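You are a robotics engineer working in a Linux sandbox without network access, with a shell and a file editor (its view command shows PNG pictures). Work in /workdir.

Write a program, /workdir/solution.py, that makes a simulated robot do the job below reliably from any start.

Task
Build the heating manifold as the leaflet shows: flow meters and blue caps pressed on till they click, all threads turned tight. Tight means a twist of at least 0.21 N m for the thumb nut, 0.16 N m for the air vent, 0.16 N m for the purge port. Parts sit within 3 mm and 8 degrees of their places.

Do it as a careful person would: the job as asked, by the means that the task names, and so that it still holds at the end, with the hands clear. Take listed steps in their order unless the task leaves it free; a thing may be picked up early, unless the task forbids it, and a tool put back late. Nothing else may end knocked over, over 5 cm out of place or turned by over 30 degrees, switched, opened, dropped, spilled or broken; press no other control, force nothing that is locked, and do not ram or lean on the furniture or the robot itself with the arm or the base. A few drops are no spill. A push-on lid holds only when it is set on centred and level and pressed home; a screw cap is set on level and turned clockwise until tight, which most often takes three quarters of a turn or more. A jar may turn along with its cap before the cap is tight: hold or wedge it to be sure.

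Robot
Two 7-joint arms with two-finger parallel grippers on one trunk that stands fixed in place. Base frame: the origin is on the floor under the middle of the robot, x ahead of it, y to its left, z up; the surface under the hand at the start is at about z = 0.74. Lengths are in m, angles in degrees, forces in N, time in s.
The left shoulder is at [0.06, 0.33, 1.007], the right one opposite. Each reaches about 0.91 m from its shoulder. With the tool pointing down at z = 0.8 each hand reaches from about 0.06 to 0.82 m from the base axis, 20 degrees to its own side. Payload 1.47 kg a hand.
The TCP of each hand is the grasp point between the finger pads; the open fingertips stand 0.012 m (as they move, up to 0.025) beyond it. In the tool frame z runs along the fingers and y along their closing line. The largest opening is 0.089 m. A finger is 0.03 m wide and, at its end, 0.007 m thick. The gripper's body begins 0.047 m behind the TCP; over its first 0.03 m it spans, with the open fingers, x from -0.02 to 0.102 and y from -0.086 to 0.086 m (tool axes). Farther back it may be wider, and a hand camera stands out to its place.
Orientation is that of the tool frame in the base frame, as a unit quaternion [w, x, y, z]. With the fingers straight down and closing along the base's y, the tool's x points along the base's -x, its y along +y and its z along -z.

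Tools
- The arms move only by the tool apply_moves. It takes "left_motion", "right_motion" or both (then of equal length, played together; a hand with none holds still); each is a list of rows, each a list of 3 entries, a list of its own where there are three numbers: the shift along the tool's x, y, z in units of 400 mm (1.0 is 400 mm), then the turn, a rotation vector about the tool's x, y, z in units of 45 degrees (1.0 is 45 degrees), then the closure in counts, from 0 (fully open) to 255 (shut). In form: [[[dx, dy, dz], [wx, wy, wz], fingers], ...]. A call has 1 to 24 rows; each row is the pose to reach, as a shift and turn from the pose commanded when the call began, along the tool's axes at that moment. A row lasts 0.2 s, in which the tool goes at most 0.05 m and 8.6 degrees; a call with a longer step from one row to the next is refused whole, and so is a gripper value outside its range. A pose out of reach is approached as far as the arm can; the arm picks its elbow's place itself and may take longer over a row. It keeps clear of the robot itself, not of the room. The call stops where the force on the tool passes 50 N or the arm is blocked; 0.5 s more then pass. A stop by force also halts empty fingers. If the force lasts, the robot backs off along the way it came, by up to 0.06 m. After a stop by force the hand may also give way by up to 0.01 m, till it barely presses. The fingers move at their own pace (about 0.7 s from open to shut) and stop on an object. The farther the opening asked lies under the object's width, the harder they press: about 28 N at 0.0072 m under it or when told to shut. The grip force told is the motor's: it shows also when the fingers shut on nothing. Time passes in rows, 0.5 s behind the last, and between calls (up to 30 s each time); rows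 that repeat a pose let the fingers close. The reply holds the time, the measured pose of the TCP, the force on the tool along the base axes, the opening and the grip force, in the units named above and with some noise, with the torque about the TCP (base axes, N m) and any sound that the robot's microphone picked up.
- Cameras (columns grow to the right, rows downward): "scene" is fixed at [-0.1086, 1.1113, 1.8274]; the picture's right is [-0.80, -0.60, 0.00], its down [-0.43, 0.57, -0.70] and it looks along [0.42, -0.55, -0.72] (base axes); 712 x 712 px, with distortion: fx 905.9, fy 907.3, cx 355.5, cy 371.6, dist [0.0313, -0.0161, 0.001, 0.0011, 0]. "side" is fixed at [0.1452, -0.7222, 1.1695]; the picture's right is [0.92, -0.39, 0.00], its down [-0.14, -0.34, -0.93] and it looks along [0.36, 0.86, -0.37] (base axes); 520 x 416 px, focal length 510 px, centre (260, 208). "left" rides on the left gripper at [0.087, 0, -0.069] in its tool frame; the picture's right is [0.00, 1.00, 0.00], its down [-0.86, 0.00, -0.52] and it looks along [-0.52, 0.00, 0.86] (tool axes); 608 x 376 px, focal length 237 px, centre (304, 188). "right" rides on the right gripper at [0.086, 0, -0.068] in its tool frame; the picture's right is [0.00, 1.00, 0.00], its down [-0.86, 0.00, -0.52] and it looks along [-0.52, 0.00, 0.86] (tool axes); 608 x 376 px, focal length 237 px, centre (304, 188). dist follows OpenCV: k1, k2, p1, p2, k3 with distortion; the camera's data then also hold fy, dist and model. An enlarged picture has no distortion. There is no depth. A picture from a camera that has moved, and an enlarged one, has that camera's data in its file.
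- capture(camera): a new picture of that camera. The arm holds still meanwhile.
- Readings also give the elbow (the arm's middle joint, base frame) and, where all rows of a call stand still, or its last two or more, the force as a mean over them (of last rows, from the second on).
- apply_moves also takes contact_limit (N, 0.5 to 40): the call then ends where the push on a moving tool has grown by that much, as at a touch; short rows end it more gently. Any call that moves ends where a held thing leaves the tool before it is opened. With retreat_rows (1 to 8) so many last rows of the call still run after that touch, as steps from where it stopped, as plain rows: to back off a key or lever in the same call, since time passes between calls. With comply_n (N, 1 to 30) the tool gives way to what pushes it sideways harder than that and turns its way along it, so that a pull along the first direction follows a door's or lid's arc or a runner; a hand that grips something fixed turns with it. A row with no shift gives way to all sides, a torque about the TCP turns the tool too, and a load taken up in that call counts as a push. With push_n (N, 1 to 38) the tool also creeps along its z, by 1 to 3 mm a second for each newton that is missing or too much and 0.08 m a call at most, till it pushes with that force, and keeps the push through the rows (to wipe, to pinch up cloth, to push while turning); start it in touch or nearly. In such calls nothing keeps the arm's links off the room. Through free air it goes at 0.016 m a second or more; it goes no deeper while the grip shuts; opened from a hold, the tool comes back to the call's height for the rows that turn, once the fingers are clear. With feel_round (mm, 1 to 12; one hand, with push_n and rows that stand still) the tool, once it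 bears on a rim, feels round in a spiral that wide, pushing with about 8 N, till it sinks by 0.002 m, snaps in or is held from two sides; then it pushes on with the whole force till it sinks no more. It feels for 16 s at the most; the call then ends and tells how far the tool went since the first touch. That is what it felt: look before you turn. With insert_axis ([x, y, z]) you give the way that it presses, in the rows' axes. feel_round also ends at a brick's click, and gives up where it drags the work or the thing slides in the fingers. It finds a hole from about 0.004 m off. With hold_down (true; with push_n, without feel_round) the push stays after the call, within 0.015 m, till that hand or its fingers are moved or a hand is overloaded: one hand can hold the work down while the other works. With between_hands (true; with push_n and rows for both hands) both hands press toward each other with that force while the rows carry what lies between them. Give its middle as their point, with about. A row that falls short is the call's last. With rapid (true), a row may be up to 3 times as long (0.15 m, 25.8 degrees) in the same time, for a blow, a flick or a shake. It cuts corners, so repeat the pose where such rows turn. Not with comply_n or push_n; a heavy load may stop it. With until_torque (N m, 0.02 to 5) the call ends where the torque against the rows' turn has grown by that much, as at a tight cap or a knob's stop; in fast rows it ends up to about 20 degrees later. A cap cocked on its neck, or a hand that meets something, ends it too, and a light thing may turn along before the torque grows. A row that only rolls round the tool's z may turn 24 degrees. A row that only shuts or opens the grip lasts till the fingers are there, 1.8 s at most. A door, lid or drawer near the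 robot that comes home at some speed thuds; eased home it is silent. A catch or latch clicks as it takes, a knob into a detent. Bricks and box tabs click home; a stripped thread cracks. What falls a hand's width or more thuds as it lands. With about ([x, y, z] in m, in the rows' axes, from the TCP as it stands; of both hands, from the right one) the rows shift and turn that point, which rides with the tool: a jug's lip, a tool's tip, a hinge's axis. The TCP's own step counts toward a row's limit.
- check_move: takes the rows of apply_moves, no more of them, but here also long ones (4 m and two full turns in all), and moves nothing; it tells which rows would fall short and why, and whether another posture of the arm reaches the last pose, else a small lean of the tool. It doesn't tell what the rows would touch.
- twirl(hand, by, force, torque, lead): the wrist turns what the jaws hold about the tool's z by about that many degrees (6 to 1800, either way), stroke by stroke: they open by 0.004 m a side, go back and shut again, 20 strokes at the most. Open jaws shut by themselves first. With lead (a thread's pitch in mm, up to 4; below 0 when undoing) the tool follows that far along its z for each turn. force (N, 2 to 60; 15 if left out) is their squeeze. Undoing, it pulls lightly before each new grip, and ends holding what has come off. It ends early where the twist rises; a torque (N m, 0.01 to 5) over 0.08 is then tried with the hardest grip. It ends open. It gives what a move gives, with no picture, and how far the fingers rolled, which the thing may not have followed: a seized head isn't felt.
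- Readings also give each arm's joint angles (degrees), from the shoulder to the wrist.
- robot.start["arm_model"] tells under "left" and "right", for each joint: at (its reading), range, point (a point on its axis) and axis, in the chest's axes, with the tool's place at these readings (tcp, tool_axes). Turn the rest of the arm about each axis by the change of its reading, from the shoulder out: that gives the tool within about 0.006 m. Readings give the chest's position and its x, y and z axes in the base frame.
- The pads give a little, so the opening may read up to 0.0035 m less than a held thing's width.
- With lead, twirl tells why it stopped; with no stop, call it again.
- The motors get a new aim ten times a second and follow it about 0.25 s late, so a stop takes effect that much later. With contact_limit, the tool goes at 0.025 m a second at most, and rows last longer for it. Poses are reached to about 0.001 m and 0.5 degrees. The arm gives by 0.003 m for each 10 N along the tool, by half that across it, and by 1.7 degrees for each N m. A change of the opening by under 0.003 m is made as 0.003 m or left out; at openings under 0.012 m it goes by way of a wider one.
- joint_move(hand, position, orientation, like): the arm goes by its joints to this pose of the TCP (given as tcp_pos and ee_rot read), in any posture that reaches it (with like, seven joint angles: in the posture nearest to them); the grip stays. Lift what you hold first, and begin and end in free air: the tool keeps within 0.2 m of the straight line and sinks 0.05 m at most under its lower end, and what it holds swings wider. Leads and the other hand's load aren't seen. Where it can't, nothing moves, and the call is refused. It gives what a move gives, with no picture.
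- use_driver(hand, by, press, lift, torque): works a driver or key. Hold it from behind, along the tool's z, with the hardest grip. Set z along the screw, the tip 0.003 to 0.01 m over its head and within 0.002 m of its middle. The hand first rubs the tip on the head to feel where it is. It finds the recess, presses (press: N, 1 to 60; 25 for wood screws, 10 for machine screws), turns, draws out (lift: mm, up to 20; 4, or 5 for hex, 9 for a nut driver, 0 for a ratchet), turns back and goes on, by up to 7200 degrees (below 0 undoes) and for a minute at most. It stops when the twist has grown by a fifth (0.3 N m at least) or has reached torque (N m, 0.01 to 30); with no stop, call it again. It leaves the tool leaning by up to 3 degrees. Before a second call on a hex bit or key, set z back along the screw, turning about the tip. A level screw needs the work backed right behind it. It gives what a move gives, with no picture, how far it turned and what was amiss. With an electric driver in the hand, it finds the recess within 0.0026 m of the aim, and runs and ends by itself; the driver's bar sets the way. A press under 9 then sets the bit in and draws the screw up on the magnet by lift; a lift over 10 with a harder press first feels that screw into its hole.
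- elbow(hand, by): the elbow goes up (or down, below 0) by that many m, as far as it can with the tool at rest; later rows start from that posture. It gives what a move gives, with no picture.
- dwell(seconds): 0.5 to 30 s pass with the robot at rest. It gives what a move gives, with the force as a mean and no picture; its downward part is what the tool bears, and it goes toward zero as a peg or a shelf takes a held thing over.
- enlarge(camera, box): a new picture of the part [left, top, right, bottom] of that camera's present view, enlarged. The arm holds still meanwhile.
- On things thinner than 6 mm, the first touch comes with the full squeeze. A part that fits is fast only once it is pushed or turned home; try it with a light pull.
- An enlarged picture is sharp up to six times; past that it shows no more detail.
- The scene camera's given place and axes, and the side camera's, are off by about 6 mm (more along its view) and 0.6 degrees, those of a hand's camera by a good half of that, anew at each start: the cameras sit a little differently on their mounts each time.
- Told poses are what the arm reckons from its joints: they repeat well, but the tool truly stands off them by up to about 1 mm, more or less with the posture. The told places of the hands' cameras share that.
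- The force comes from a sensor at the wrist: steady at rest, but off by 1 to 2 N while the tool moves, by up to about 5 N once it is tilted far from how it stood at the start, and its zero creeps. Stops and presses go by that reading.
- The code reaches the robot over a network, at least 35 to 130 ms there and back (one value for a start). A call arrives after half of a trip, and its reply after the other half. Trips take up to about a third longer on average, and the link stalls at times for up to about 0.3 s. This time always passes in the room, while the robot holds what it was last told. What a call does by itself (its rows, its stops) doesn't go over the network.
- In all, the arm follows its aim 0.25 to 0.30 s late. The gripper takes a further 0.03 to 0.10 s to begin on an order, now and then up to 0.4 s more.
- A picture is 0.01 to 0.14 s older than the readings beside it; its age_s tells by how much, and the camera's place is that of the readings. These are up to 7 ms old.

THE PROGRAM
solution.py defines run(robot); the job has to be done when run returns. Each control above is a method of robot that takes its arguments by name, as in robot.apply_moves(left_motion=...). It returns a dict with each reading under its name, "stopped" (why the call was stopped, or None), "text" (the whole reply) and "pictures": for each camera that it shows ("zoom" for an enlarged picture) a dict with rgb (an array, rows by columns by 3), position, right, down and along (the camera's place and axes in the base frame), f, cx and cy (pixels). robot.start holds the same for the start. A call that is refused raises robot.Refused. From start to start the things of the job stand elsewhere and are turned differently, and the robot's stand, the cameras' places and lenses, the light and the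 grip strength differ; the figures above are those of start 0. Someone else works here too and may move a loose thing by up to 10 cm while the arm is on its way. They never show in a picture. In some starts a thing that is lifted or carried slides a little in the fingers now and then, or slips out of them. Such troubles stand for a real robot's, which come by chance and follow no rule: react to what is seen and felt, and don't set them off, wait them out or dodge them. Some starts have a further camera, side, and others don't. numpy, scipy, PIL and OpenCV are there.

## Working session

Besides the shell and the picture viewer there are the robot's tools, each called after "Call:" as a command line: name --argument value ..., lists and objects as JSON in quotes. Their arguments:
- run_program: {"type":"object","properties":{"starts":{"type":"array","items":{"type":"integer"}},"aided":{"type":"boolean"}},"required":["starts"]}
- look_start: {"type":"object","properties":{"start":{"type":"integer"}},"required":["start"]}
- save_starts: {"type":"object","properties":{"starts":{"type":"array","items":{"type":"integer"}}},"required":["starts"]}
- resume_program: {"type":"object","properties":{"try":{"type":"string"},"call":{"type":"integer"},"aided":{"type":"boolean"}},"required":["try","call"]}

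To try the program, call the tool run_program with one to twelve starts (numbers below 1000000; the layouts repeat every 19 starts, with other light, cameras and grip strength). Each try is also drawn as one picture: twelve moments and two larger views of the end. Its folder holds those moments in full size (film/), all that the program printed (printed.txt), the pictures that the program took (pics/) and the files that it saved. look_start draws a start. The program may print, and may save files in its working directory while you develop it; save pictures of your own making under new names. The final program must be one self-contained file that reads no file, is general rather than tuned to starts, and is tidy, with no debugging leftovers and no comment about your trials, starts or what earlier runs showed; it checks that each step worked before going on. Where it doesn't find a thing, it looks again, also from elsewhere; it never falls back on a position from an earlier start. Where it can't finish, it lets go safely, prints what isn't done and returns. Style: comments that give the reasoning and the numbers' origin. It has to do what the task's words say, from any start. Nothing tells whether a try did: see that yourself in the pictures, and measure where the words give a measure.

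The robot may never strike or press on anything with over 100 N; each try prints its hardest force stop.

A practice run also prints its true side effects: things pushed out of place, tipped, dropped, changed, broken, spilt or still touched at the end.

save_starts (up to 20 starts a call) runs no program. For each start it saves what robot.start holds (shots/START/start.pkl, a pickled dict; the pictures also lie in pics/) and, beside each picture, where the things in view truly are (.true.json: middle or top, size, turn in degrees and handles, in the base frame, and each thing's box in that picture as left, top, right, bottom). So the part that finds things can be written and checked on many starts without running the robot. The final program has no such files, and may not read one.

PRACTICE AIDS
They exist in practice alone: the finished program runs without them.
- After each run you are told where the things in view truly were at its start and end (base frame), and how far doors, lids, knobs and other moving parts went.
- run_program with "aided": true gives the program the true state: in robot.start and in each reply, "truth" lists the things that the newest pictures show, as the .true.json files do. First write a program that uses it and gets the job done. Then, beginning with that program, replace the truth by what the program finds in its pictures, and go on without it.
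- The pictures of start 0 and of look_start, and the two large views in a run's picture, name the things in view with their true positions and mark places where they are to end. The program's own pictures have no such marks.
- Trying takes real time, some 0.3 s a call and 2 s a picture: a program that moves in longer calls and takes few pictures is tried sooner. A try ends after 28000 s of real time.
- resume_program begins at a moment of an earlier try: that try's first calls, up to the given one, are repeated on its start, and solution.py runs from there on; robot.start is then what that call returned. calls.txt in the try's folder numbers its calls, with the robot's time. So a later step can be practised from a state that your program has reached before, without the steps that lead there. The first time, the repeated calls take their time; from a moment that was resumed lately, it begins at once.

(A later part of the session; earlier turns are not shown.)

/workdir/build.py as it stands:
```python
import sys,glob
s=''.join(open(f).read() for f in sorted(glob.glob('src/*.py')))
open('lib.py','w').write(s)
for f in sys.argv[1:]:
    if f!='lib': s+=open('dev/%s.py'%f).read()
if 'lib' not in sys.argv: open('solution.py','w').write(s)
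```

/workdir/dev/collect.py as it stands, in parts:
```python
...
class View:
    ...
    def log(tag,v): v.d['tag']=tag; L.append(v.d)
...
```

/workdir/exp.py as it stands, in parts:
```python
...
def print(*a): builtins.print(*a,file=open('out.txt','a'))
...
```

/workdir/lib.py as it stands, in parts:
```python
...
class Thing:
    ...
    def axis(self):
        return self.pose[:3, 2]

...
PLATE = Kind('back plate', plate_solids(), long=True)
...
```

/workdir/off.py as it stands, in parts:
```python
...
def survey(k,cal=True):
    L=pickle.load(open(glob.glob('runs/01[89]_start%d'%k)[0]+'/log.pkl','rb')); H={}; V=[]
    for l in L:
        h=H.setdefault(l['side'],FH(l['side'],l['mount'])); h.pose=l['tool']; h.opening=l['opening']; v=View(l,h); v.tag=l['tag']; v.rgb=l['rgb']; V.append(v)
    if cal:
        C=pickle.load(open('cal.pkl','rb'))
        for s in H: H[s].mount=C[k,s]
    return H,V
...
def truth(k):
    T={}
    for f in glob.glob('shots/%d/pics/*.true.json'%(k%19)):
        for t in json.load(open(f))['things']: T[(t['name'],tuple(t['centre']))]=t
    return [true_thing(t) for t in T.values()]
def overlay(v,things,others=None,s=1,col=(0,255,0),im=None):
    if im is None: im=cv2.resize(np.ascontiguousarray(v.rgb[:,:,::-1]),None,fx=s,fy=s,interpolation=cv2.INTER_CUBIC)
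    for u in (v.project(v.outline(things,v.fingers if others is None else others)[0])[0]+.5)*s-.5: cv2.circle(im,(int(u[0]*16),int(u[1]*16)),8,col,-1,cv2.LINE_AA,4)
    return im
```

View /workdir/start0/pics/000_scene.png

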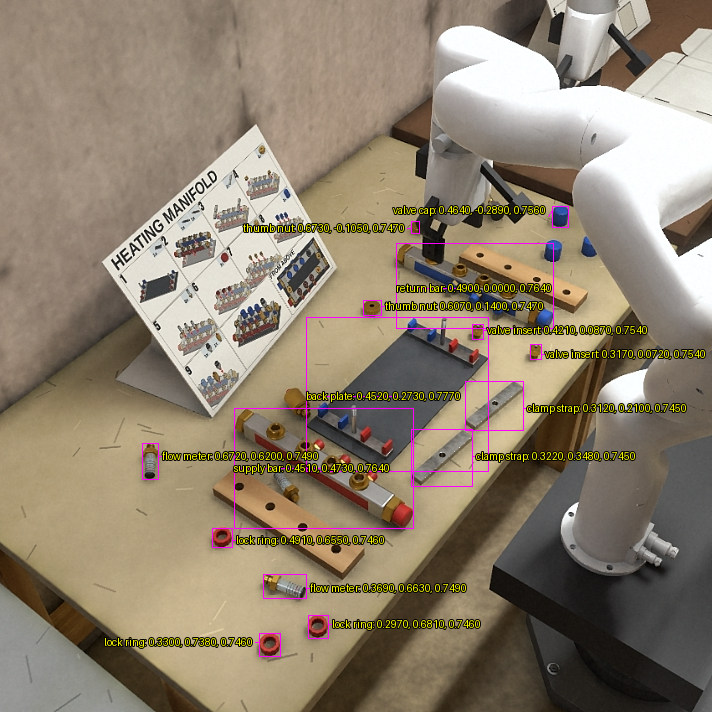

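```bash
cd /workdir && cat t7.py t8.py; cat exp.py | head -120; ls runs; ls shots/3 shots/3/pics; python3 -c "
import json
print(json.load(open('shots/3/pics/000_scene.true.json')))"
```

```text
from off import *
C={}
for k in range(19):
    H,V=survey(k,False); o=''
    for s,h in H.items():
        m0=h.mount; F=[v for v in V if v.tag=='finger' and v.hand is h]; t=time.time()
        sup=calibrate(h,F); d=inv(m0)@h.mount; C[k,s]=h.mount; m1=h.mount
        E=[]
        for g in(F[:2],F[2:]):
            h.mount=m0; calibrate(h,g); e=inv(m1)@h.mount; E.append(np.r_[e[:3,3],rotation_vector(e)])
        o+=f' {s[0]} {sup:.2f} {d[:3,3].round(1)} {rotation_vector(d)} halves {abs(E[0]-E[1])[:3].max():.2f} {abs(E[0]-E[1])[3:].max():.2f}'
    print(k,o,round(time.time()-t,1))
pickle.dump(C,open('cal.pkl','wb'))
M=np.array([np.r_[m[:3,3],rotation_vector(inv(C[0,'left'])@m)] for m in C.values()]); print(M.mean(0),M.std(0))
from off import *
E={}; D=[]; C=pickle.load(open('cal.pkl','rb')); BI=[]
for k in range(19):
    H,V=survey(k); T=truth(k)
    for v in V:
        if v.tag not in('survey','start'): continue
        S=[]
        for t in T:
            u,d=v.project(t.middle)
            if not v.inside(u,20): continue
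            c=Thing(t.kind,t.pose); s=fit([c],[v],[o for o in T if o is not t and norm(o.middle-t.middle)<200],(5,5,0,0,0,3),(2,1,.5))
            if s>.5:
                E.setdefault(t.kind.name,[]).append(np.r_[(c.middle-t.middle)[:2],s]); S.append(c)
                if v.tag=='survey': BI.append(np.r_[v.hand.side=='left',(c.middle-t.middle)[:2],k])
        px=grid(np.arange(0,608,2),np.arange(0,376,2)).astype(float)
        r,_,m=v.cast(px,S+v.fingers); m=m.reshape(304,188).T.astype(np.uint8)
        cam=v.camera; ray=np.c_[(px-v.centre)/v.focal,np.ones(len(px))]@cam[:3,:3].T; X=cam[:3,3]-ray*(cam[2,3]/ray[:,2])[:,None]
        p=T[[t.kind for t in T].index(PLATE)].middle
        on=((abs(X[:,0]-p[0])<190)&(abs(X[:,1]-p[1])<560)).reshape(304,188).T
        im=v.image[::2,::2]; fing=cv2.dilate(((m==10)|(m==5)).astype(np.uint8),np.ones((15,15)))>0
        tab=np.median(im[on&(m==0)&~fing],0)
        D.append((k,v.hand.side,v.tag,im,m,on&~fing,tab))
for n,e in E.items(): e=np.array(e); print(n,len(e),np.median(e,0),e.std(0),abs(e).max(0))
BI=np.array(BI)
for s in(1,0): print(np.array([np.median(BI[(BI[:,0]==s)&(BI[:,3]==k),1:3],0) for k in range(19)]).T.round(1))
for k in range(19): print(k,[[int(d[6].mean()) for d in D if d[0]==k and d[1]==s] for s in('left','right')],[d[6].round() for d in D if d[0]==k and d[2]=='start'])
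pickle.dump(D,open('col.pkl','wb'))
import numpy as np, cv2, pickle
from scipy.spatial.transform import Rotation as Rot
np.set_printoptions(precision=4,suppress=True,linewidth=200)
def q2R(q): return Rot.from_quat([q[1],q[2],q[3],q[0]]).as_matrix()
def Rz(d): return Rot.from_euler('z',d,degrees=True).as_matrix()
def Ry(d): return Rot.from_euler('y',d,degrees=True).as_matrix()
DOWN=np.diag([-1.,1,-1]); UP=np.array([0,0,1.])
def tip(o): return (12+np.sqrt(55**2-(o*500-8.98)**2)-42.04)/1000
LOG=[]
import builtins
def print(*a): builtins.print(*a,file=open('out.txt','a'))
class Arm:
    def __init__(s,robot,side='left'):
        s.r=robot; s.side=side; s.last=robot.start
        if side+'_tcp_pos' not in s.last: s.last=robot.dwell(seconds=0.5)
        s.g=255 if s.last[side+'_grasp_force']>5 else 255*(1-s.last[side+'_opening']/0.0889)
        s.g=float(np.clip(s.g,0,255))
    p=property(lambda s:np.array(s.last[s.side+'_tcp_pos']))
    R=property(lambda s:q2R(s.last[s.side+'_ee_rot']))
    def yaw(s):
        y=np.degrees(np.arctan2(-s.R[0,1],s.R[1,1])); sg=1 if s.side=='left' else -1
        az=np.degrees(np.arctan2(s.p[1]-sg*.33,s.p[0]-.06)); ref=az+sg*(s.last[s.side+'_joint angles'][6]+175)
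        return ref+(y-ref+180)%360-180
    def show(s,tag):
        r=s.last; h=s.side
        print(f"{tag}: t{r['time']} p{np.round(s.p*1000,1)} yaw{s.yaw():.1f} F{r[h+'_contact_force']} T{r[h+'_torque']} o{r[h+'_opening']} g{r[h+'_grasp_force']} stop={(r['stopped'] or '')[-200:][:70]}",
              {k:v for k,v in r.items() if not k.startswith(('left_','right_','chest','left j','right j','stopped in','arm_model')) and k not in('text','pictures','truth','time','stopped')})
    def call(s,name,**kw):
        s.last=getattr(s.r,name)(**kw); return s.last
    def rows(s,rows,**kw): return s.call('apply_moves',**{s.side+'_motion':rows},**kw)
    def go(s,p=None,yaw=None,tilt=None,step=0.04,hold=1,**kw):
        p0,R0,y0=s.p,s.R,s.yaw(); p=p0 if p is None else np.array(p,float); yaw=y0 if yaw is None else yaw
        S0=Rz(-y0)@R0; S1=S0 if tilt is None else Ry(tilt)@DOWN; rv=Rot.from_matrix(S1@S0.T).as_rotvec()
        n=max(1,int(np.ceil(max(np.linalg.norm(p-p0)/step,np.hypot(yaw-y0,np.degrees(np.linalg.norm(rv)))/8))))
        P=[(p0+(p-p0)*k/n,Rz(y0+(yaw-y0)*k/n)@Rot.from_rotvec(rv*k/n).as_matrix()@S0) for k in range(1,n+1)]; P+=[P[-1]]*hold
        while P:
            c,P=P[:20],P[20:]
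            r=s.rows([[(R0.T@(a-p0)/.4).tolist(),(Rot.from_matrix(R0.T@B).as_rotvec(degrees=True)/45).tolist(),s.g] for a,B in c],**kw)
            if r['stopped']: break
            p0,R0=c[-1]
        return r
    def to(s,p,yaw=None,tilt=None):
        s.go(p,yaw,tilt); s.go(p,yaw,tilt)
    def grip(s,o):
        s.g=255*(1-o/0.0889); return s.still(2)
    def still(s,n=2,**kw): return s.rows([[[0,0,0],[0,0,0],s.g]]*n,**kw)
    def up(s,z): return s.go([*s.p[:2],z])
    def snap(s,tag,box=None,cam=None):
        cam=cam or s.side
        p=s.r.capture(camera=cam)['pictures'][cam] if box is None else s.r.enlarge(camera=cam,box=box)['pictures']['zoom']
        LOG.append(dict(tag=tag,pic=p,read={k:v for k,v in s.last.items() if k not in('pictures','text')}))
def dump(): pickle.dump(LOG,open('log.pkl','wb'))
HB=[224,150,384,300]
def PL(x,y,z): return np.array([.45195,.27295,.74])+Rz(-0.65)@np.array([x,y,z])/1000
def pick(A,xy,yaw,ztip,w,spare=0.016,safe=0.9):
    A.up(safe); A.go([*xy,safe],yaw,0); A.grip(w+spare); z=ztip+tip(w)
    A.to([*xy,z+0.04],yaw,0); A.go([*xy,z],yaw,0,contact_limit=10); A.show('down'); A.grip(0); A.show('shut'); A.up(safe); A.still(3); A.show('lifted')
def tr(A,name):
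    print('   ',[(t['centre'],t['yaw'],t['tilt']) for t in A.last.get('truth',[]) if t['name']==name])
def Rt(yaw,tilt): return Rz(yaw)@Ry(tilt)@DOWN
def tiltpick(A,G,yaw,w,low=0.001):
    """G: point on the axis; yaw: heading of the top end. returns the tcp offset from G in tool axes"""
    R=Rt(yaw,45); corner=R@[-0.0154,0,tip(w)]
    p=np.array([G[0],G[1],.74+low])-corner
    A.up(.9); A.go([*p[:2],.9],yaw,45); A.grip(w+.016); A.to(p+[0,0,.04],yaw,45); A.snap('pre'); A.go(p,yaw,45,contact_limit=8); A.show('down'); A.grip(0); A.show('shut'); off=A.R.T@(A.p-G)
    A.up(.88); A.show('lifted'); A.snap('held',[204,130,404,376]); return off
def stand(A,H,yaw,off,hg,t=-45):
    """H: hole's mouth; hg: height of G over the part's bottom"""
    p=np.array(H)+[0,0,hg]+Rt(yaw,t)@off
    A.go([*p[:2],.9],yaw,t); A.to(p+[0,0,.004],yaw,t); A.show('over'); A.snap('over',[204,130,404,376])
    A.go(p-[0,0,.016],yaw,t,contact_limit=4); A.show('touch'); print('   depth',p[2]-A.p[2])
    if p[2]-A.p[2]<.006:
        A.still(4,push_n=8,feel_round=4,insert_axis=(A.R.T@-UP).tolist()); A.show('feel'); print('   depth',p[2]-A.p[2])
    A.grip(A.last[A.side+'_opening']+.014); A.up(.9); A.snap('stood')
def put(A,T,under,w,fs=(),name='',yaw=179.35,deep=.03):
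    z=T[2]+under+tip(w)
    A.go([*T[:2],.92],yaw); A.to([*T[:2],z+.003],yaw,0); A.show('over'); A.snap('over',HB)
    A.go([*T[:2],z-deep],contact_limit=4); A.show('touch'); print('depth',z-A.p[2]); tr(A,name)
    for f in fs:
        A.still(6,push_n=f); A.show('push%d'%f); tr(A,name)
    A.snap('pushed',HB)

def F(A): return np.array(A.last['left_mean force'])
def nudge(A,d,**kw): return A.rows([[(A.R.T@np.array(d)/400).tolist(),[0,0,0],A.g]]*3,**kw)
def near(A,name,q): return [(t['centre'],t['tilt']) for t in A.last.get('truth',[]) if t['name']==name and np.hypot(*(np.array(t['centre'][:2])-q))<.02]
def press(A,q,ztop,name,o=0.0,fmax=40,n=26):
    A.up(.9); A.grip(o); z=ztop+tip(o); A.to([*q,z+.005],179.35,0); A.still(3); F0=F(A); A.show('over')
    A.go([*q,z-.01],contact_limit=3); A.still(3)
    for k in range(n):
        f=F(A)-F0
        if f[2]>fmax: break
        nudge(A,[f[0]*.3,f[1]*.3,-1.5]); print(k,np.round(A.p*1000,1),'top',round((A.p[2]-tip(o)-.74)*1000,1),np.round(F(A)-F0,1),A.last.get('heard'),near(A,name,q))
    A.snap('pressed',HB); A.up(.9); print(near(A,name,q))
002_start0
003_start0
004_start0
005_start0
006_start0
007_start0
008_start0
009_start0
010_start0
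011_start0
012_start0
013_start0
014_start0
015_start0
016_start12
016_start7
017_start7
018_start0
018_start1
018_start2
018_start3
018_start4
018_start5
018_start6
018_start7
018_start8
018_start9
019_start10
019_start11
019_start12
019_start13
019_start14
019_start15
019_start16
019_start17
019_start18
shots/3:
pics
start.pkl

shots/3/pics:
000_left.json
000_left.png
000_left.true.json
000_right.json
000_right.png
000_right.true.json
000_scene.json
000_scene.png
000_scene.true.json
000_side.json
000_side.png
000_side.true.json
{'time_s': 0.0, 'things': [{'name': 'back plate', 'centre': [0.415, 0.145, 0.777], 'size': [0.3, 0.15, 0.074], 'yaw': -90.0, 'tilt': 0, 'foot_top_z': [0.74, 0.814], 'box': [233, 298, 414, 429]}, {'name': 'supply bar', 'centre': [0.442, 0.366, 0.764], 'size': [0.314, 0.057, 0.048], 'yaw': 2.0, 'tilt': 0, 'foot_top_z': [0.74, 0.788], 'box': [175, 241, 295, 350]}, {'name': 'return bar', 'centre': [0.401, -0.082, 0.764], 'size': [0.314, 0.057, 0.048], 'yaw': 0.0, 'tilt': 0, 'foot_top_z': [0.74, 0.788], 'box': [368, 357, 485, 500]}, {'name': 'clamp strap', 'centre': [0.592, 0.23, 0.745], 'size': [0.02, 0.12, 0.01], 'yaw': -158.0, 'tilt': 0, 'foot_top_z': [0.74, 0.75], 'box': [312, 275, 373, 295]}, {'name': 'clamp strap', 'centre': [0.272, 0.012, 0.745], 'size': [0.02, 0.12, 0.01], 'yaw': -130.0, 'tilt': 0, 'foot_top_z': [0.74, 0.75], 'box': [295, 438, 371, 466]}, {'name': 'lock ring', 'centre': [0.379, 0.579, 0.746], 'size': [0.026, 0.026, 0.012], 'yaw': -151.0, 'tilt': 0, 'foot_top_z': [0.74, 0.752], 'box': [132, 266, 147, 279]}, {'name': 'valve insert', 'centre': [0.29, -0.365, 0.754], 'size': [0.019, 0.019, 0.028], 'yaw': -82.0, 'tilt': 0, 'foot_top_z': [0.74, 0.768], 'box': [546, 565, 561, 581]}, {'name': 'lock ring', 'centre': [0.287, 0.297, 0.746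], 'size': [0.026, 0.026, 0.012], 'yaw': -123.0, 'tilt': 0, 'foot_top_z': [0.74, 0.752], 'box': [203, 358, 219, 373]}, {'name': 'valve insert', 'centre': [0.539, 0.038, 0.754], 'size': [0.019, 0.019, 0.028], 'yaw': 165.0, 'tilt': 0, 'foot_top_z': [0.74, 0.768], 'box': [404, 335, 415, 349]}, {'name': 'lock ring', 'centre': [0.228, 0.393, 0.746], 'size': [0.026, 0.026, 0.012], 'yaw': 173.0, 'tilt': 0, 'foot_top_z': [0.74, 0.752], 'box': [141, 355, 157, 370]}, {'name': 'valve insert', 'centre': [0.585, -0.16, 0.754], 'size': [0.019, 0.019, 0.028], 'yaw': -10.0, 'tilt': 0, 'foot_top_z': [0.74, 0.768], 'box': [513, 368, 525, 383]}, {'name': 'thumb nut', 'centre': [0.584, 0.525, 0.747], 'size': [0.03, 0.03, 0.014], 'yaw': 88.0, 'tilt': 0, 'foot_top_z': [0.74, 0.754], 'box': [222, 222, 237, 234]}, {'name': 'thumb nut', 'centre': [0.599, -0.02, 0.747], 'size': [0.03, 0.03, 0.014], 'yaw': -33.0, 'tilt': 0, 'foot_top_z': [0.74, 0.754], 'box': [445, 330, 462, 345]}, {'name': 'flow meter', 'centre': [0.24, 0.159, 0.749], 'size': [0.02, 0.024, 0.058], 'yaw': -73.0, 'tilt': 94, 'foot_top_z': [0.737, 0.762], 'box': [234, 411, 269, 429]}, {'name': 'valve cap', 'centre': [0.565, -0.264, 0.756], 'size': [0.03, 0.03, 0.031], 'yaw': 135.0, 'tilt': 0, 'foot_top_z': [0.74, 0.771], 'box': [557, 399, 580, 424]}, {'name': 'flow meter', 'centre': [0.322, 0.659, 0.749], 'size': [0.02, 0.024, 0.058], 'yaw': -132.0, 'tilt': 94, 'foot_top_z': [0.737, 0.762], 'box': [84, 258, 96, 284]}]}
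```

```bash
cd /workdir && sed -i '/if k is STRAP: y+=90/d' off.py && cat mont.py && cat > t9.py <<'E'
from off import *
for k in (3,12):
    H,V=survey(k); T=truth(k)
    ims=[overlay(v,T) for v in V if v.tag=='survey']
    cv2.imwrite('v/s%d.png'%k,np.vstack([np.hstack(ims[i:i+3]+[ims[0]*0]*(3-len(ims[i:i+3]))) for i in (0,3,6)]))
E
python3 t9.py
```

```text
import sys,cv2,numpy as np
def mont(files,out,cols,scale=1.0):
    ims=[cv2.imread(f) if isinstance(f,str) else f for f in files]
    ims=[cv2.resize(i,None,fx=scale,fy=scale,interpolation=cv2.INTER_AREA if scale<1 else cv2.INTER_CUBIC) for i in ims]
    h=max(i.shape[0] for i in ims); w=max(i.shape[1] for i in ims)
    rows=(len(ims)+cols-1)//cols
    M=np.zeros((rows*h,cols*w,3),np.uint8)
    for k,i in enumerate(ims):
        r,c=divmod(k,cols); M[r*h:r*h+i.shape[0],c*w:c*w+i.shape[1]]=i
    cv2.imwrite(out,M)
if __name__=='__main__':
    mont(sys.argv[4:],sys.argv[1],int(sys.argv[2]),float(sys.argv[3]))
```

View /workdir/v/s3.png

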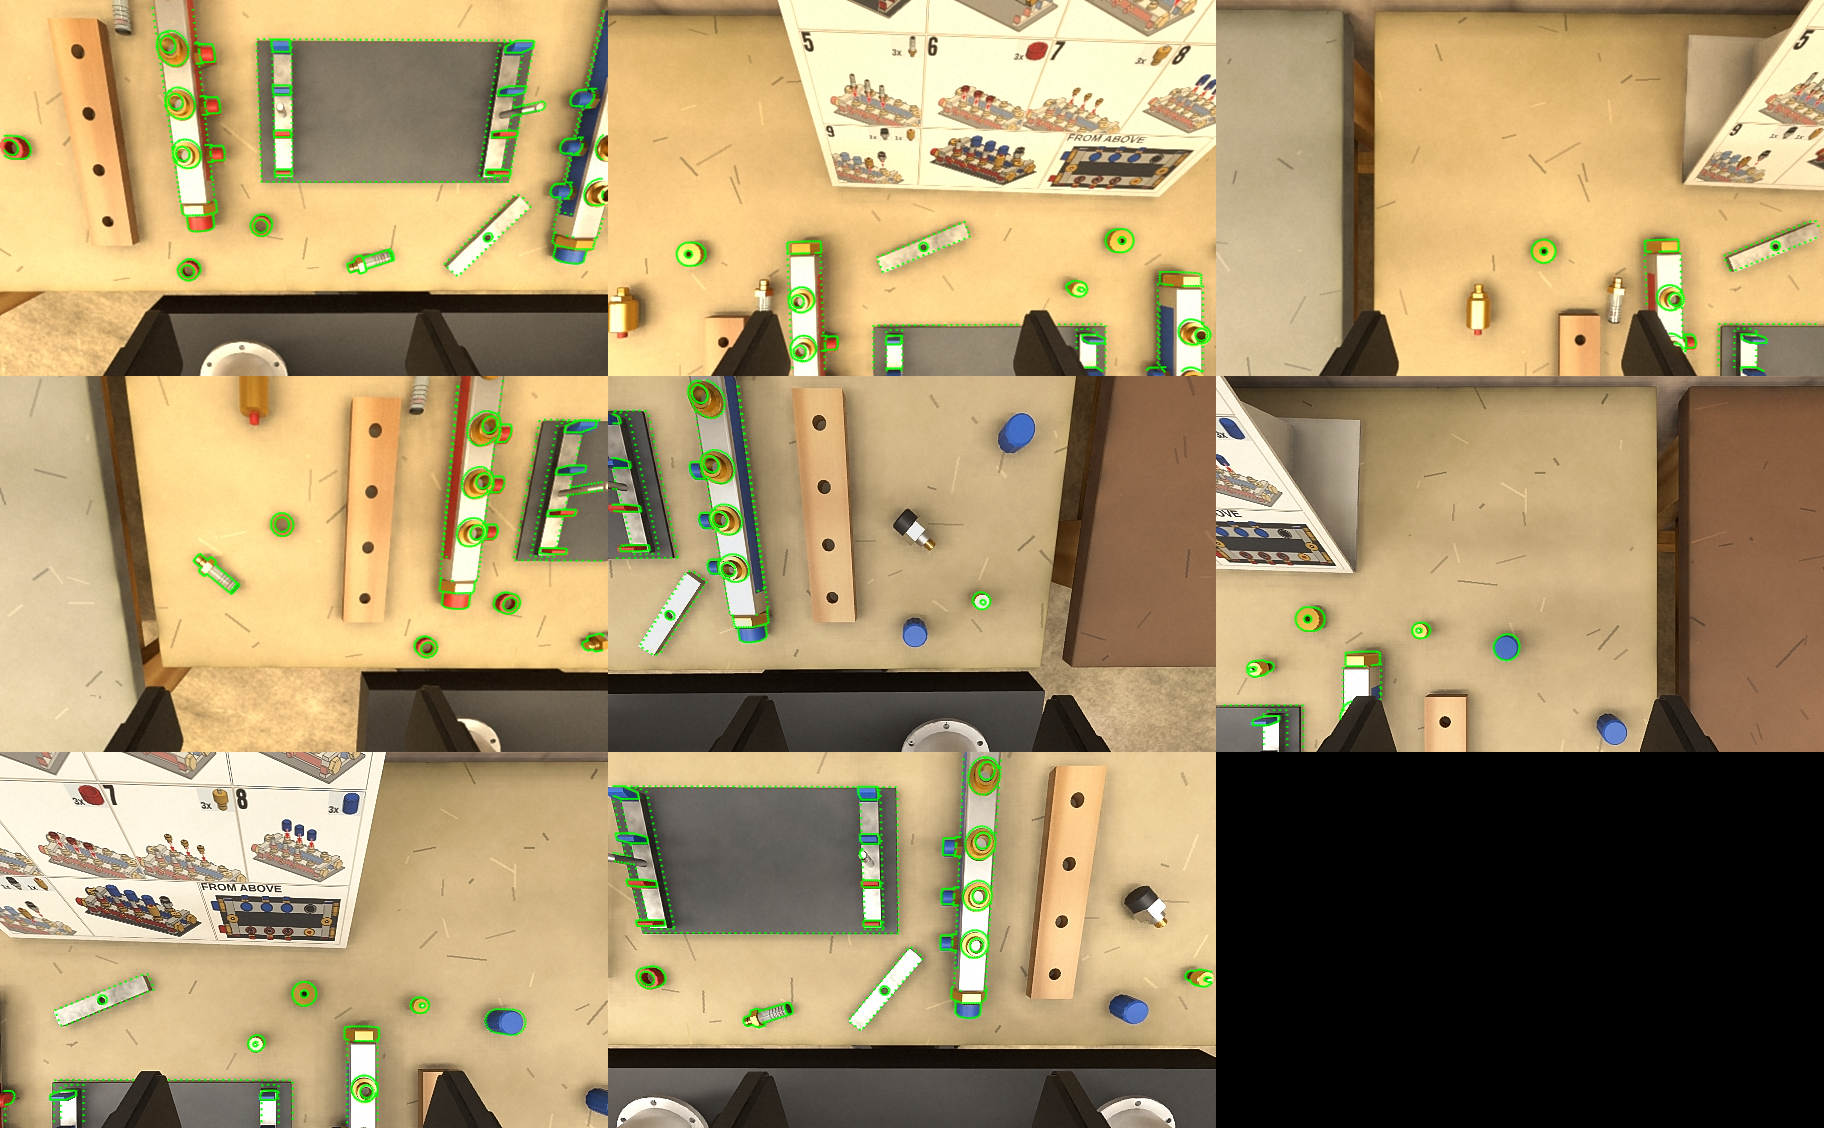

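```bash
cd /workdir && python3 t8.py 2>&1 | head -14; cat > t10.py <<'E'
from off import *
import matplotlib; matplotlib.use('Agg'); import matplotlib.pyplot as plt
D=pickle.load(open('col.pkl','rb'))
def feat(c):
    l=np.log(c+10); return np.stack([l[...,0]-l[...,1],l[...,2]-l[...,1],l.mean(-1)],-1)
S={m:[] for m in range(7)}
for k,s,tag,im,m,on,tab in D:
    f=feat(im)-feat(tab)
    for j in S:
        e=cv2.erode((m==j).astype(np.uint8),np.ones((2,2)))>0
        a=f[e&on]
        if len(a): S[j].append(a[np.random.randint(len(a),size=min(len(a),60))])
fig,ax=plt.subplots(2,3,figsize=(18,11))
for j,c in zip(S,['g','orange','c','r','b','k','m']):
    a=np.vstack(S[j])
    for A,(p,q) in zip(ax.T,[(0,1),(1,2),(0,2)]):
        for r in A: r.plot(a[:,p],a[:,q],'.',ms=1.5,color=c)
ax[1,0].axis([-.3,.4,-.9,.6]);ax[1,1].axis([-.9,.6,-1,.7]);ax[1,2].axis([-.3,.4,-1,.7])
plt.tight_layout(); plt.savefig('v/c.png',dpi=90)
E
python3 t10.py
```

```text
back plate 83 [-0.53  0.23  0.8 ] [1.63 1.07 0.02] [3.73 2.81 0.83]
supply bar 68 [-1.53 -0.11  0.75] [1.61 1.02 0.03] [3.55 4.15 0.79]
return bar 94 [-1.4   0.01  0.75] [1.48 0.95 0.03] [4.03 2.42 0.81]
clamp strap 127 [-0.88  0.11  0.82] [1.39 0.83 0.04] [3.49 2.4  0.85]
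valve insert 208 [-0.25  0.07  0.83] [1.61 0.83 0.03] [4.57 3.   0.86]
lock ring 116 [-0.71  0.17  0.82] [2.02 1.33 0.04] [6.41 4.3  0.86]
thumb nut 163 [-0.57  0.11  0.85] [1.84 0.96 0.02] [4.75 3.28 0.87]
flow meter 92 [-0.69  0.24  0.81] [1.59 1.09 0.03] [3.99 3.57 0.85]
valve cap 73 [-0.62  0.11  0.8 ] [1.81 0.89 0.03] [4.29 2.63 0.86]
[[-0.8 -0.8 -1.3 -1.2 -0.7 -1.7 -2.  -2.1 -1.  -1.  -2.5 -0.7 -1.6 -1.3 -0.4 -1.3 -2.1 -1.8 -1.9]
 [-0.4 -0.6 -0.7 -0.1 -0.2 -0.4 -0.1  0.3 -0.7 -0.8  0.  -0.8 -0.1  0.6 -0.5 -0.1  0.3 -0.5 -0.2]]
[[-1.6 -1.2 -1.3 -1.  -0.9 -1.3 -3.2 -0.8 -0.5 -1.8 -0.2 -2.  -2.1 -0.5 -2.7 -0.3 -0.6 -0.9 -1.1]
 [ 0.2  0.6 -0.1  0.7  0.2  0.8  0.1  0.5  1.3  0.9 -0.3  0.5  0.9  0.7  0.1  0.4  0.8  0.8  1.5]]
0 [[143, 141, 147, 131, 141], [164, 165, 152, 141, 153]] [array([172., 150., 109.], dtype=float32), array([194., 169., 129.], dtype=float32)]Traceback (most recent call last):
  File "/workdir/t10.py", line 2, in <module>
    import matplotlib; matplotlib.use('Agg'); import matplotlib.pyplot as plt
    ^^^^^^^^^^^^^^^^^
ModuleNotFoundError: No module named 'matplotlib'
```

View /workdir/v/c.png

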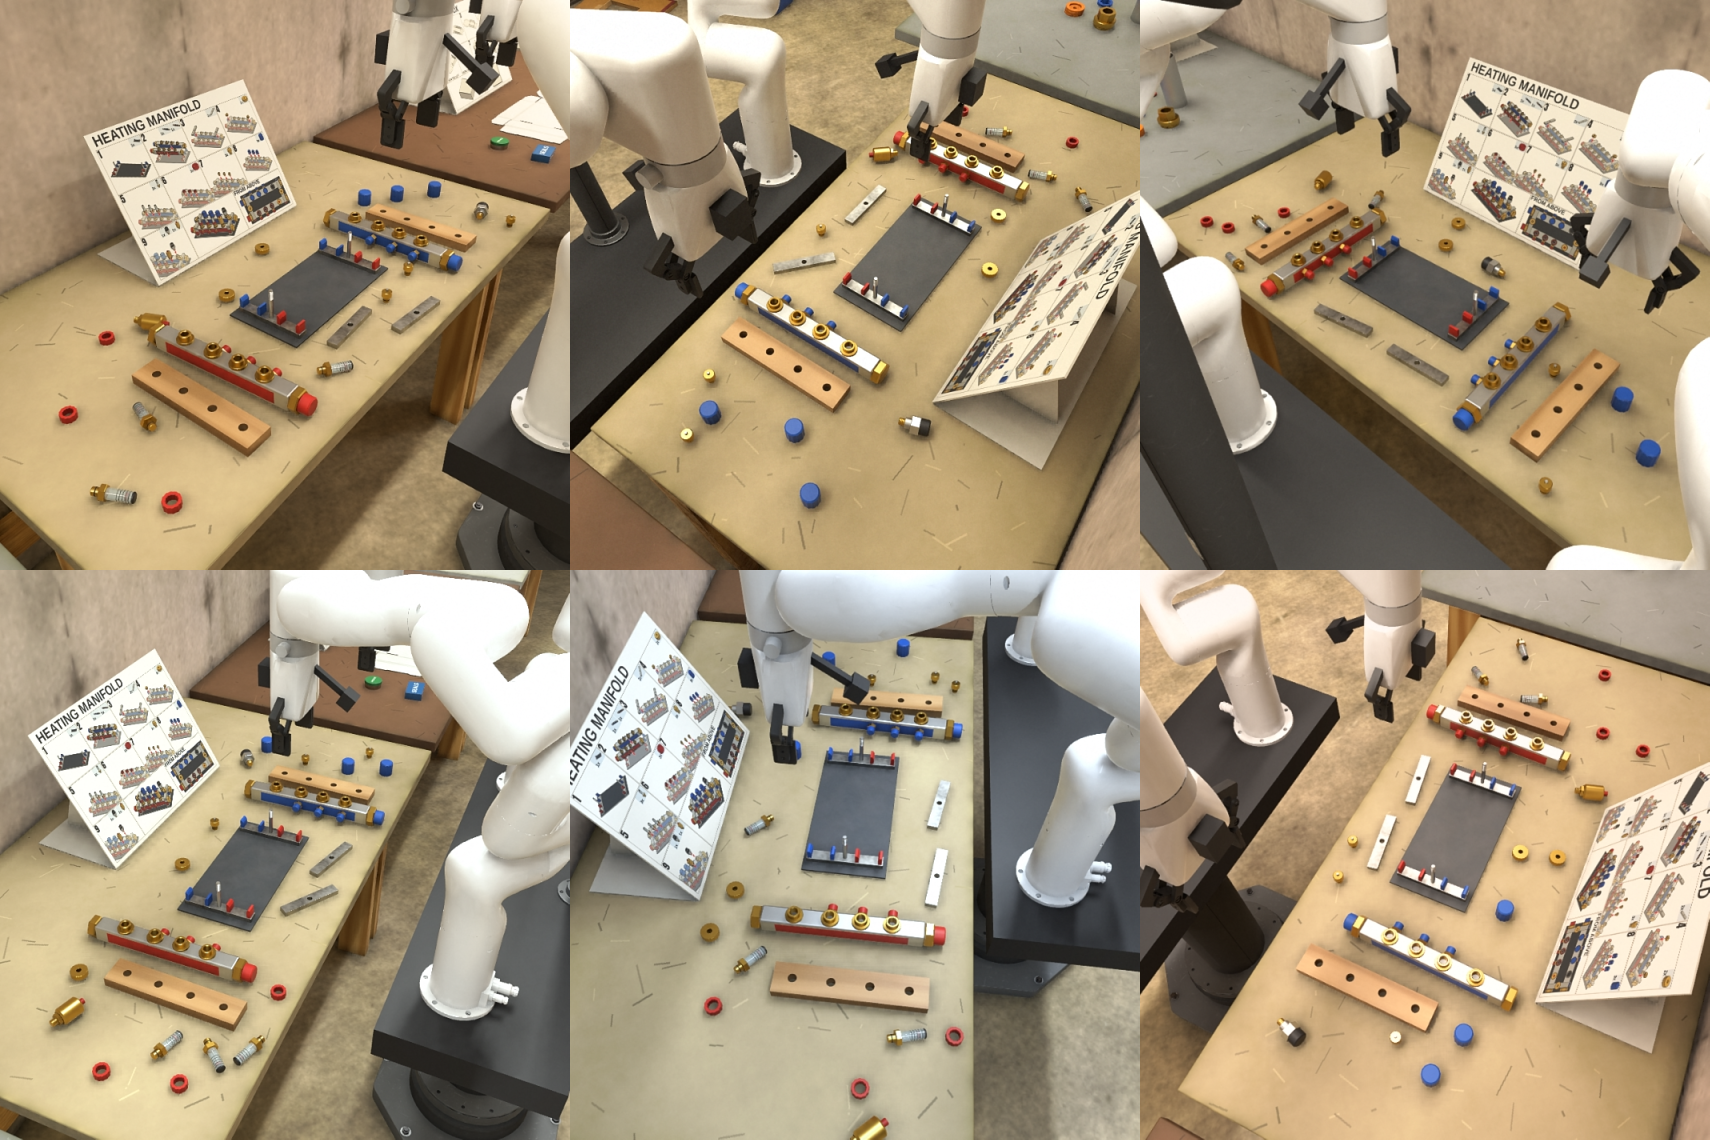

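```bash
cd /workdir && cat > plot.py <<'E'
import cv2,numpy as np
def scatter(sets,p,q,lim,size=560):
    im=np.full((size,size,3),255,np.uint8)
    X=lambda x:((x-lim[0])/(lim[1]-lim[0])*size); Y=lambda y:(size-(y-lim[2])/(lim[3]-lim[2])*size)
    st=.1 if lim[1]-lim[0]<1.2 else .25 if lim[1]-lim[0]<3 else .5
    for g in np.arange(-5,5,st):
        cv2.line(im,(int(X(g)),0),(int(X(g)),size),(225,)*3); cv2.line(im,(0,int(Y(g))),(size,int(Y(g))),(225,)*3)
        cv2.putText(im,'%.2g'%round(g,2),(int(X(g)),size-3),0,.35,0); cv2.putText(im,'%.2g'%round(g,2),(0,int(Y(g))),0,.35,0)
    for a,c in sets:
        x=X(a[:,p]).astype(int); y=Y(a[:,q]).astype(int); k=(x>=0)&(x<size)&(y>=0)&(y<size); im[y[k],x[k]]=c
    return im
COL=[(0,160,0),(0,150,255),(200,200,0),(0,0,255),(255,0,0),(0,0,0),(255,0,255),(30,60,140),(150,150,150),(100,0,100)]
def six(S,out):
    sets=[(a,COL[j]) for j,a in sorted(S.items(),reverse=True)]
    cv2.imwrite(out,np.vstack([np.hstack([scatter(sets,0,1,[-1,1.6,-1.6,1.2]),scatter(sets,1,2,[-1.6,1.2,-2.2,.8]),scatter(sets,0,2,[-1,1.6,-2.2,.8])]),
      np.hstack([scatter(sets,0,1,[-.3,.4,-.8,.5]),scatter(sets,1,2,[-.8,.5,-1,.7]),scatter(sets,0,2,[-.3,.4,-1,.7])])]))
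E
sed -i '/matplotlib/d;/^fig,ax/,$d' t10.py; cat >> t10.py <<'E'
from plot import *
six({j:np.vstack(a) for j,a in S.items() if a},'v/c.png')
E
python3 t10.py
```

```text
(no output)
```

View /workdir/v/c.png

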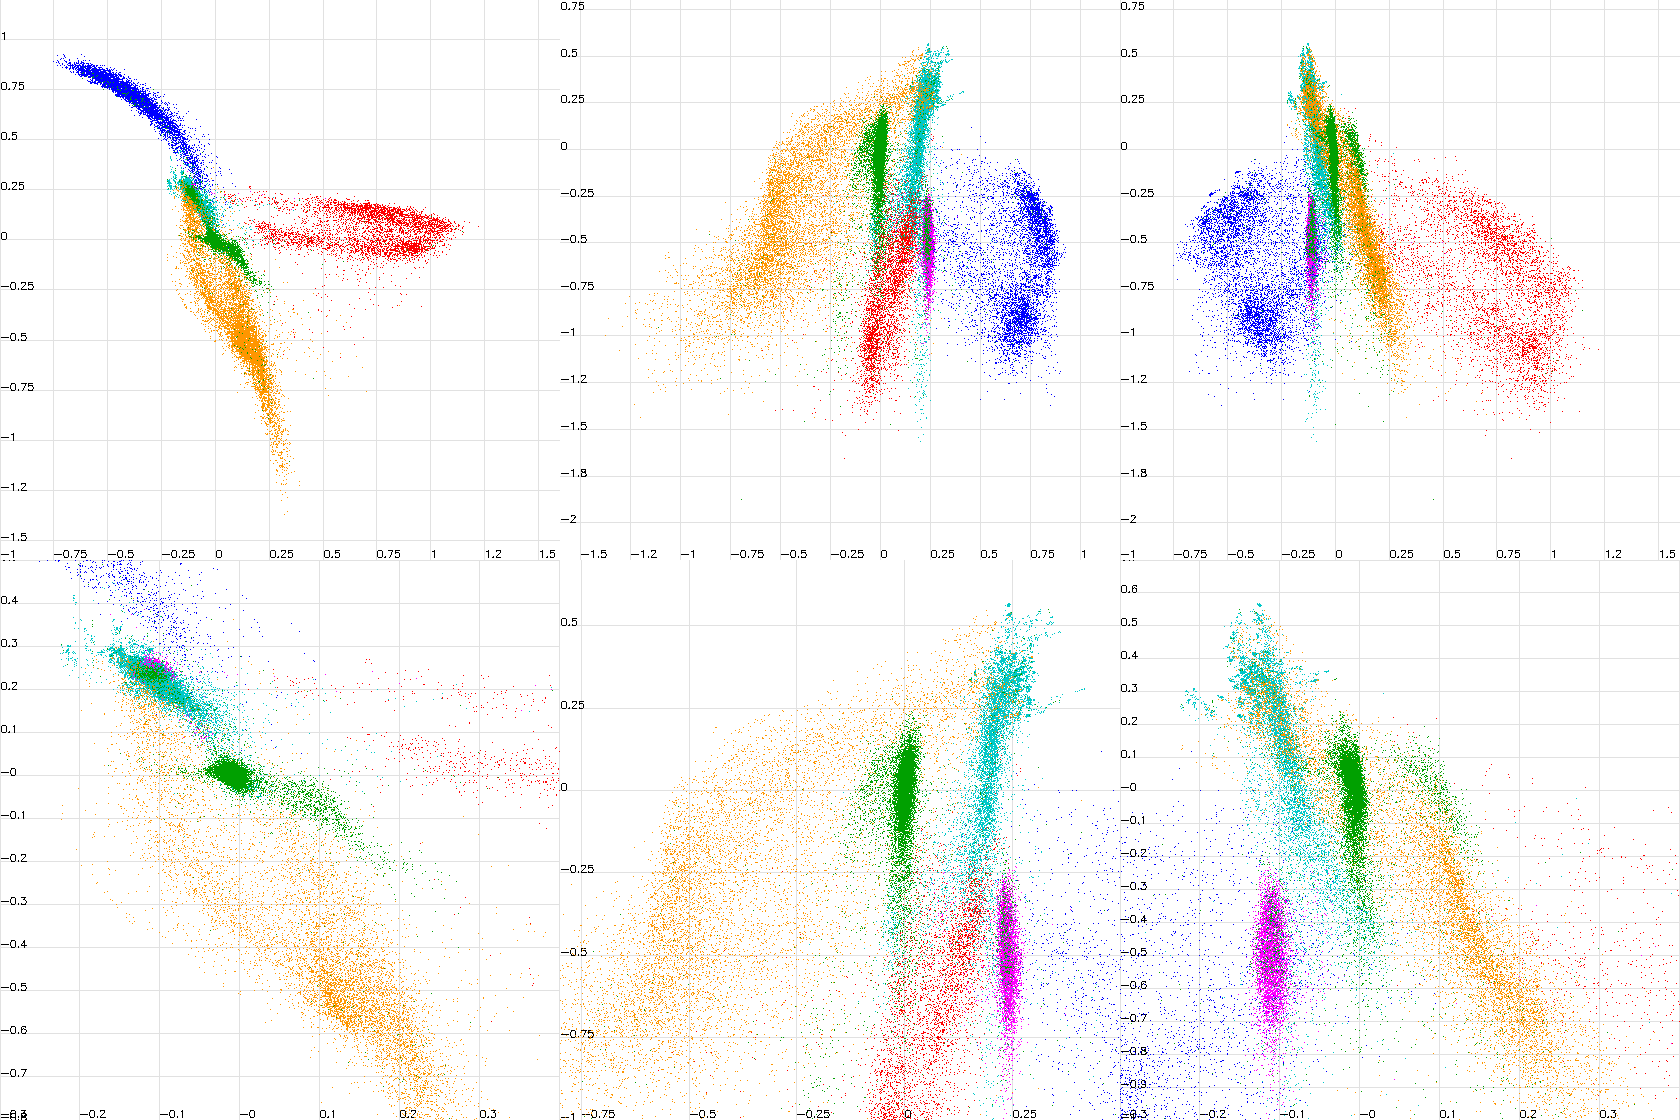

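```bash
cd /workdir && cat > t11.py <<'E'
from off import *
from scipy.optimize import least_squares
H,V=survey(3); S=[v for v in V if v.tag=='survey']; T=truth(3); print(T[[t.kind for t in T].index(PLATE)].pose)
def ray(v,p):
    c=v.camera; return c[:3,3],c[:3,:3]@np.r_[(np.array(p)-v.centre)/v.focal,1]
def gnd(v,p,z=0):
    o,r=ray(v,p); return o+r*(z-o[2])/r[2]
print(gnd(S[1],(832-608,186)),gnd(S[1],(1160-608,197)),gnd(S[2],(1684-1216,184)),gnd(S[5],(1357-1216,572-376)),gnd(S[6],(346,948-752)))
print('base',gnd(S[2],(1688-1216,36)),gnd(S[5],(1360-1216,420-376)))
print('table',gnd(S[2],(1376-1216,12)),gnd(S[5],(1656-1216,388-376)),gnd(S[3],(163,666-376)),gnd(S[4],(1038-608,666-376)))
# side edges
for v,p,q in((S[1],(832-608,186),(778-608,0)),(S[2],(1684-1216,184),(1804-1216,0)),(S[5],(1357-1216,196),(1243-1216,0)),(S[6],(346,196),(386,0))):
    o,r=ray(v,q); g=gnd(v,p); X=o+r*(g[1]-o[1])/r[1]; print(X,np.degrees(np.arctan2(X[0]-g[0],X[2])))
st=pickle.load(open('shots/3/start.pkl','rb')); p=st['pictures']['scene']; print({k:v for k,v in p.items() if k!='rgb'})
cv2.imwrite('v/a.png',cv2.resize(p['rgb'][:,:,::-1],None,fx=1.5,fy=1.5))
E
python3 t11.py
```

```text
[[  1.   0.   0. 415.]
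 [  0.   1.   0. 145.]
 [  0.   0.   1.   0.]
 [  0.   0.   0.   1.]]
[670.92 347.66   0.  ] [655.24 -79.59   0.  ] [671.26 341.47   0.  ] [658.18 -73.82   0.  ] [656.68 -73.33   0.  ]
base [862.45 337.77   0.  ] [850.54 -77.84   0.  ]
table [889.89 740.25   0.  ] [ 889.94 -452.03    0.  ] [196.72 741.14   0.  ] [ 197.74 -449.61    0.  ]
[781.75 347.66 165.93] 33.740560337180135
[775.81 341.47 170.81] 31.47073664037417
[776.44 -73.82 164.44] 35.723772068898434
[749.96 -73.33 196.43] 25.40143915356814
{'position': array([-0.18, -0.35,  1.68]), 'right': array([ 0.58, -0.81,  0.  ]), 'down': array([-0.64, -0.46, -0.61]), 'along': array([ 0.5 ,  0.36, -0.79]), 'f': 672.2, 'cx': 355.5, 'cy': 371.6, 'fy': 673.2, 'dist': array([ 0.03, -0.02,  0.  ,  0.  ,  0.  ]), 'model': 'radial', 'age_s': 0.117}
```

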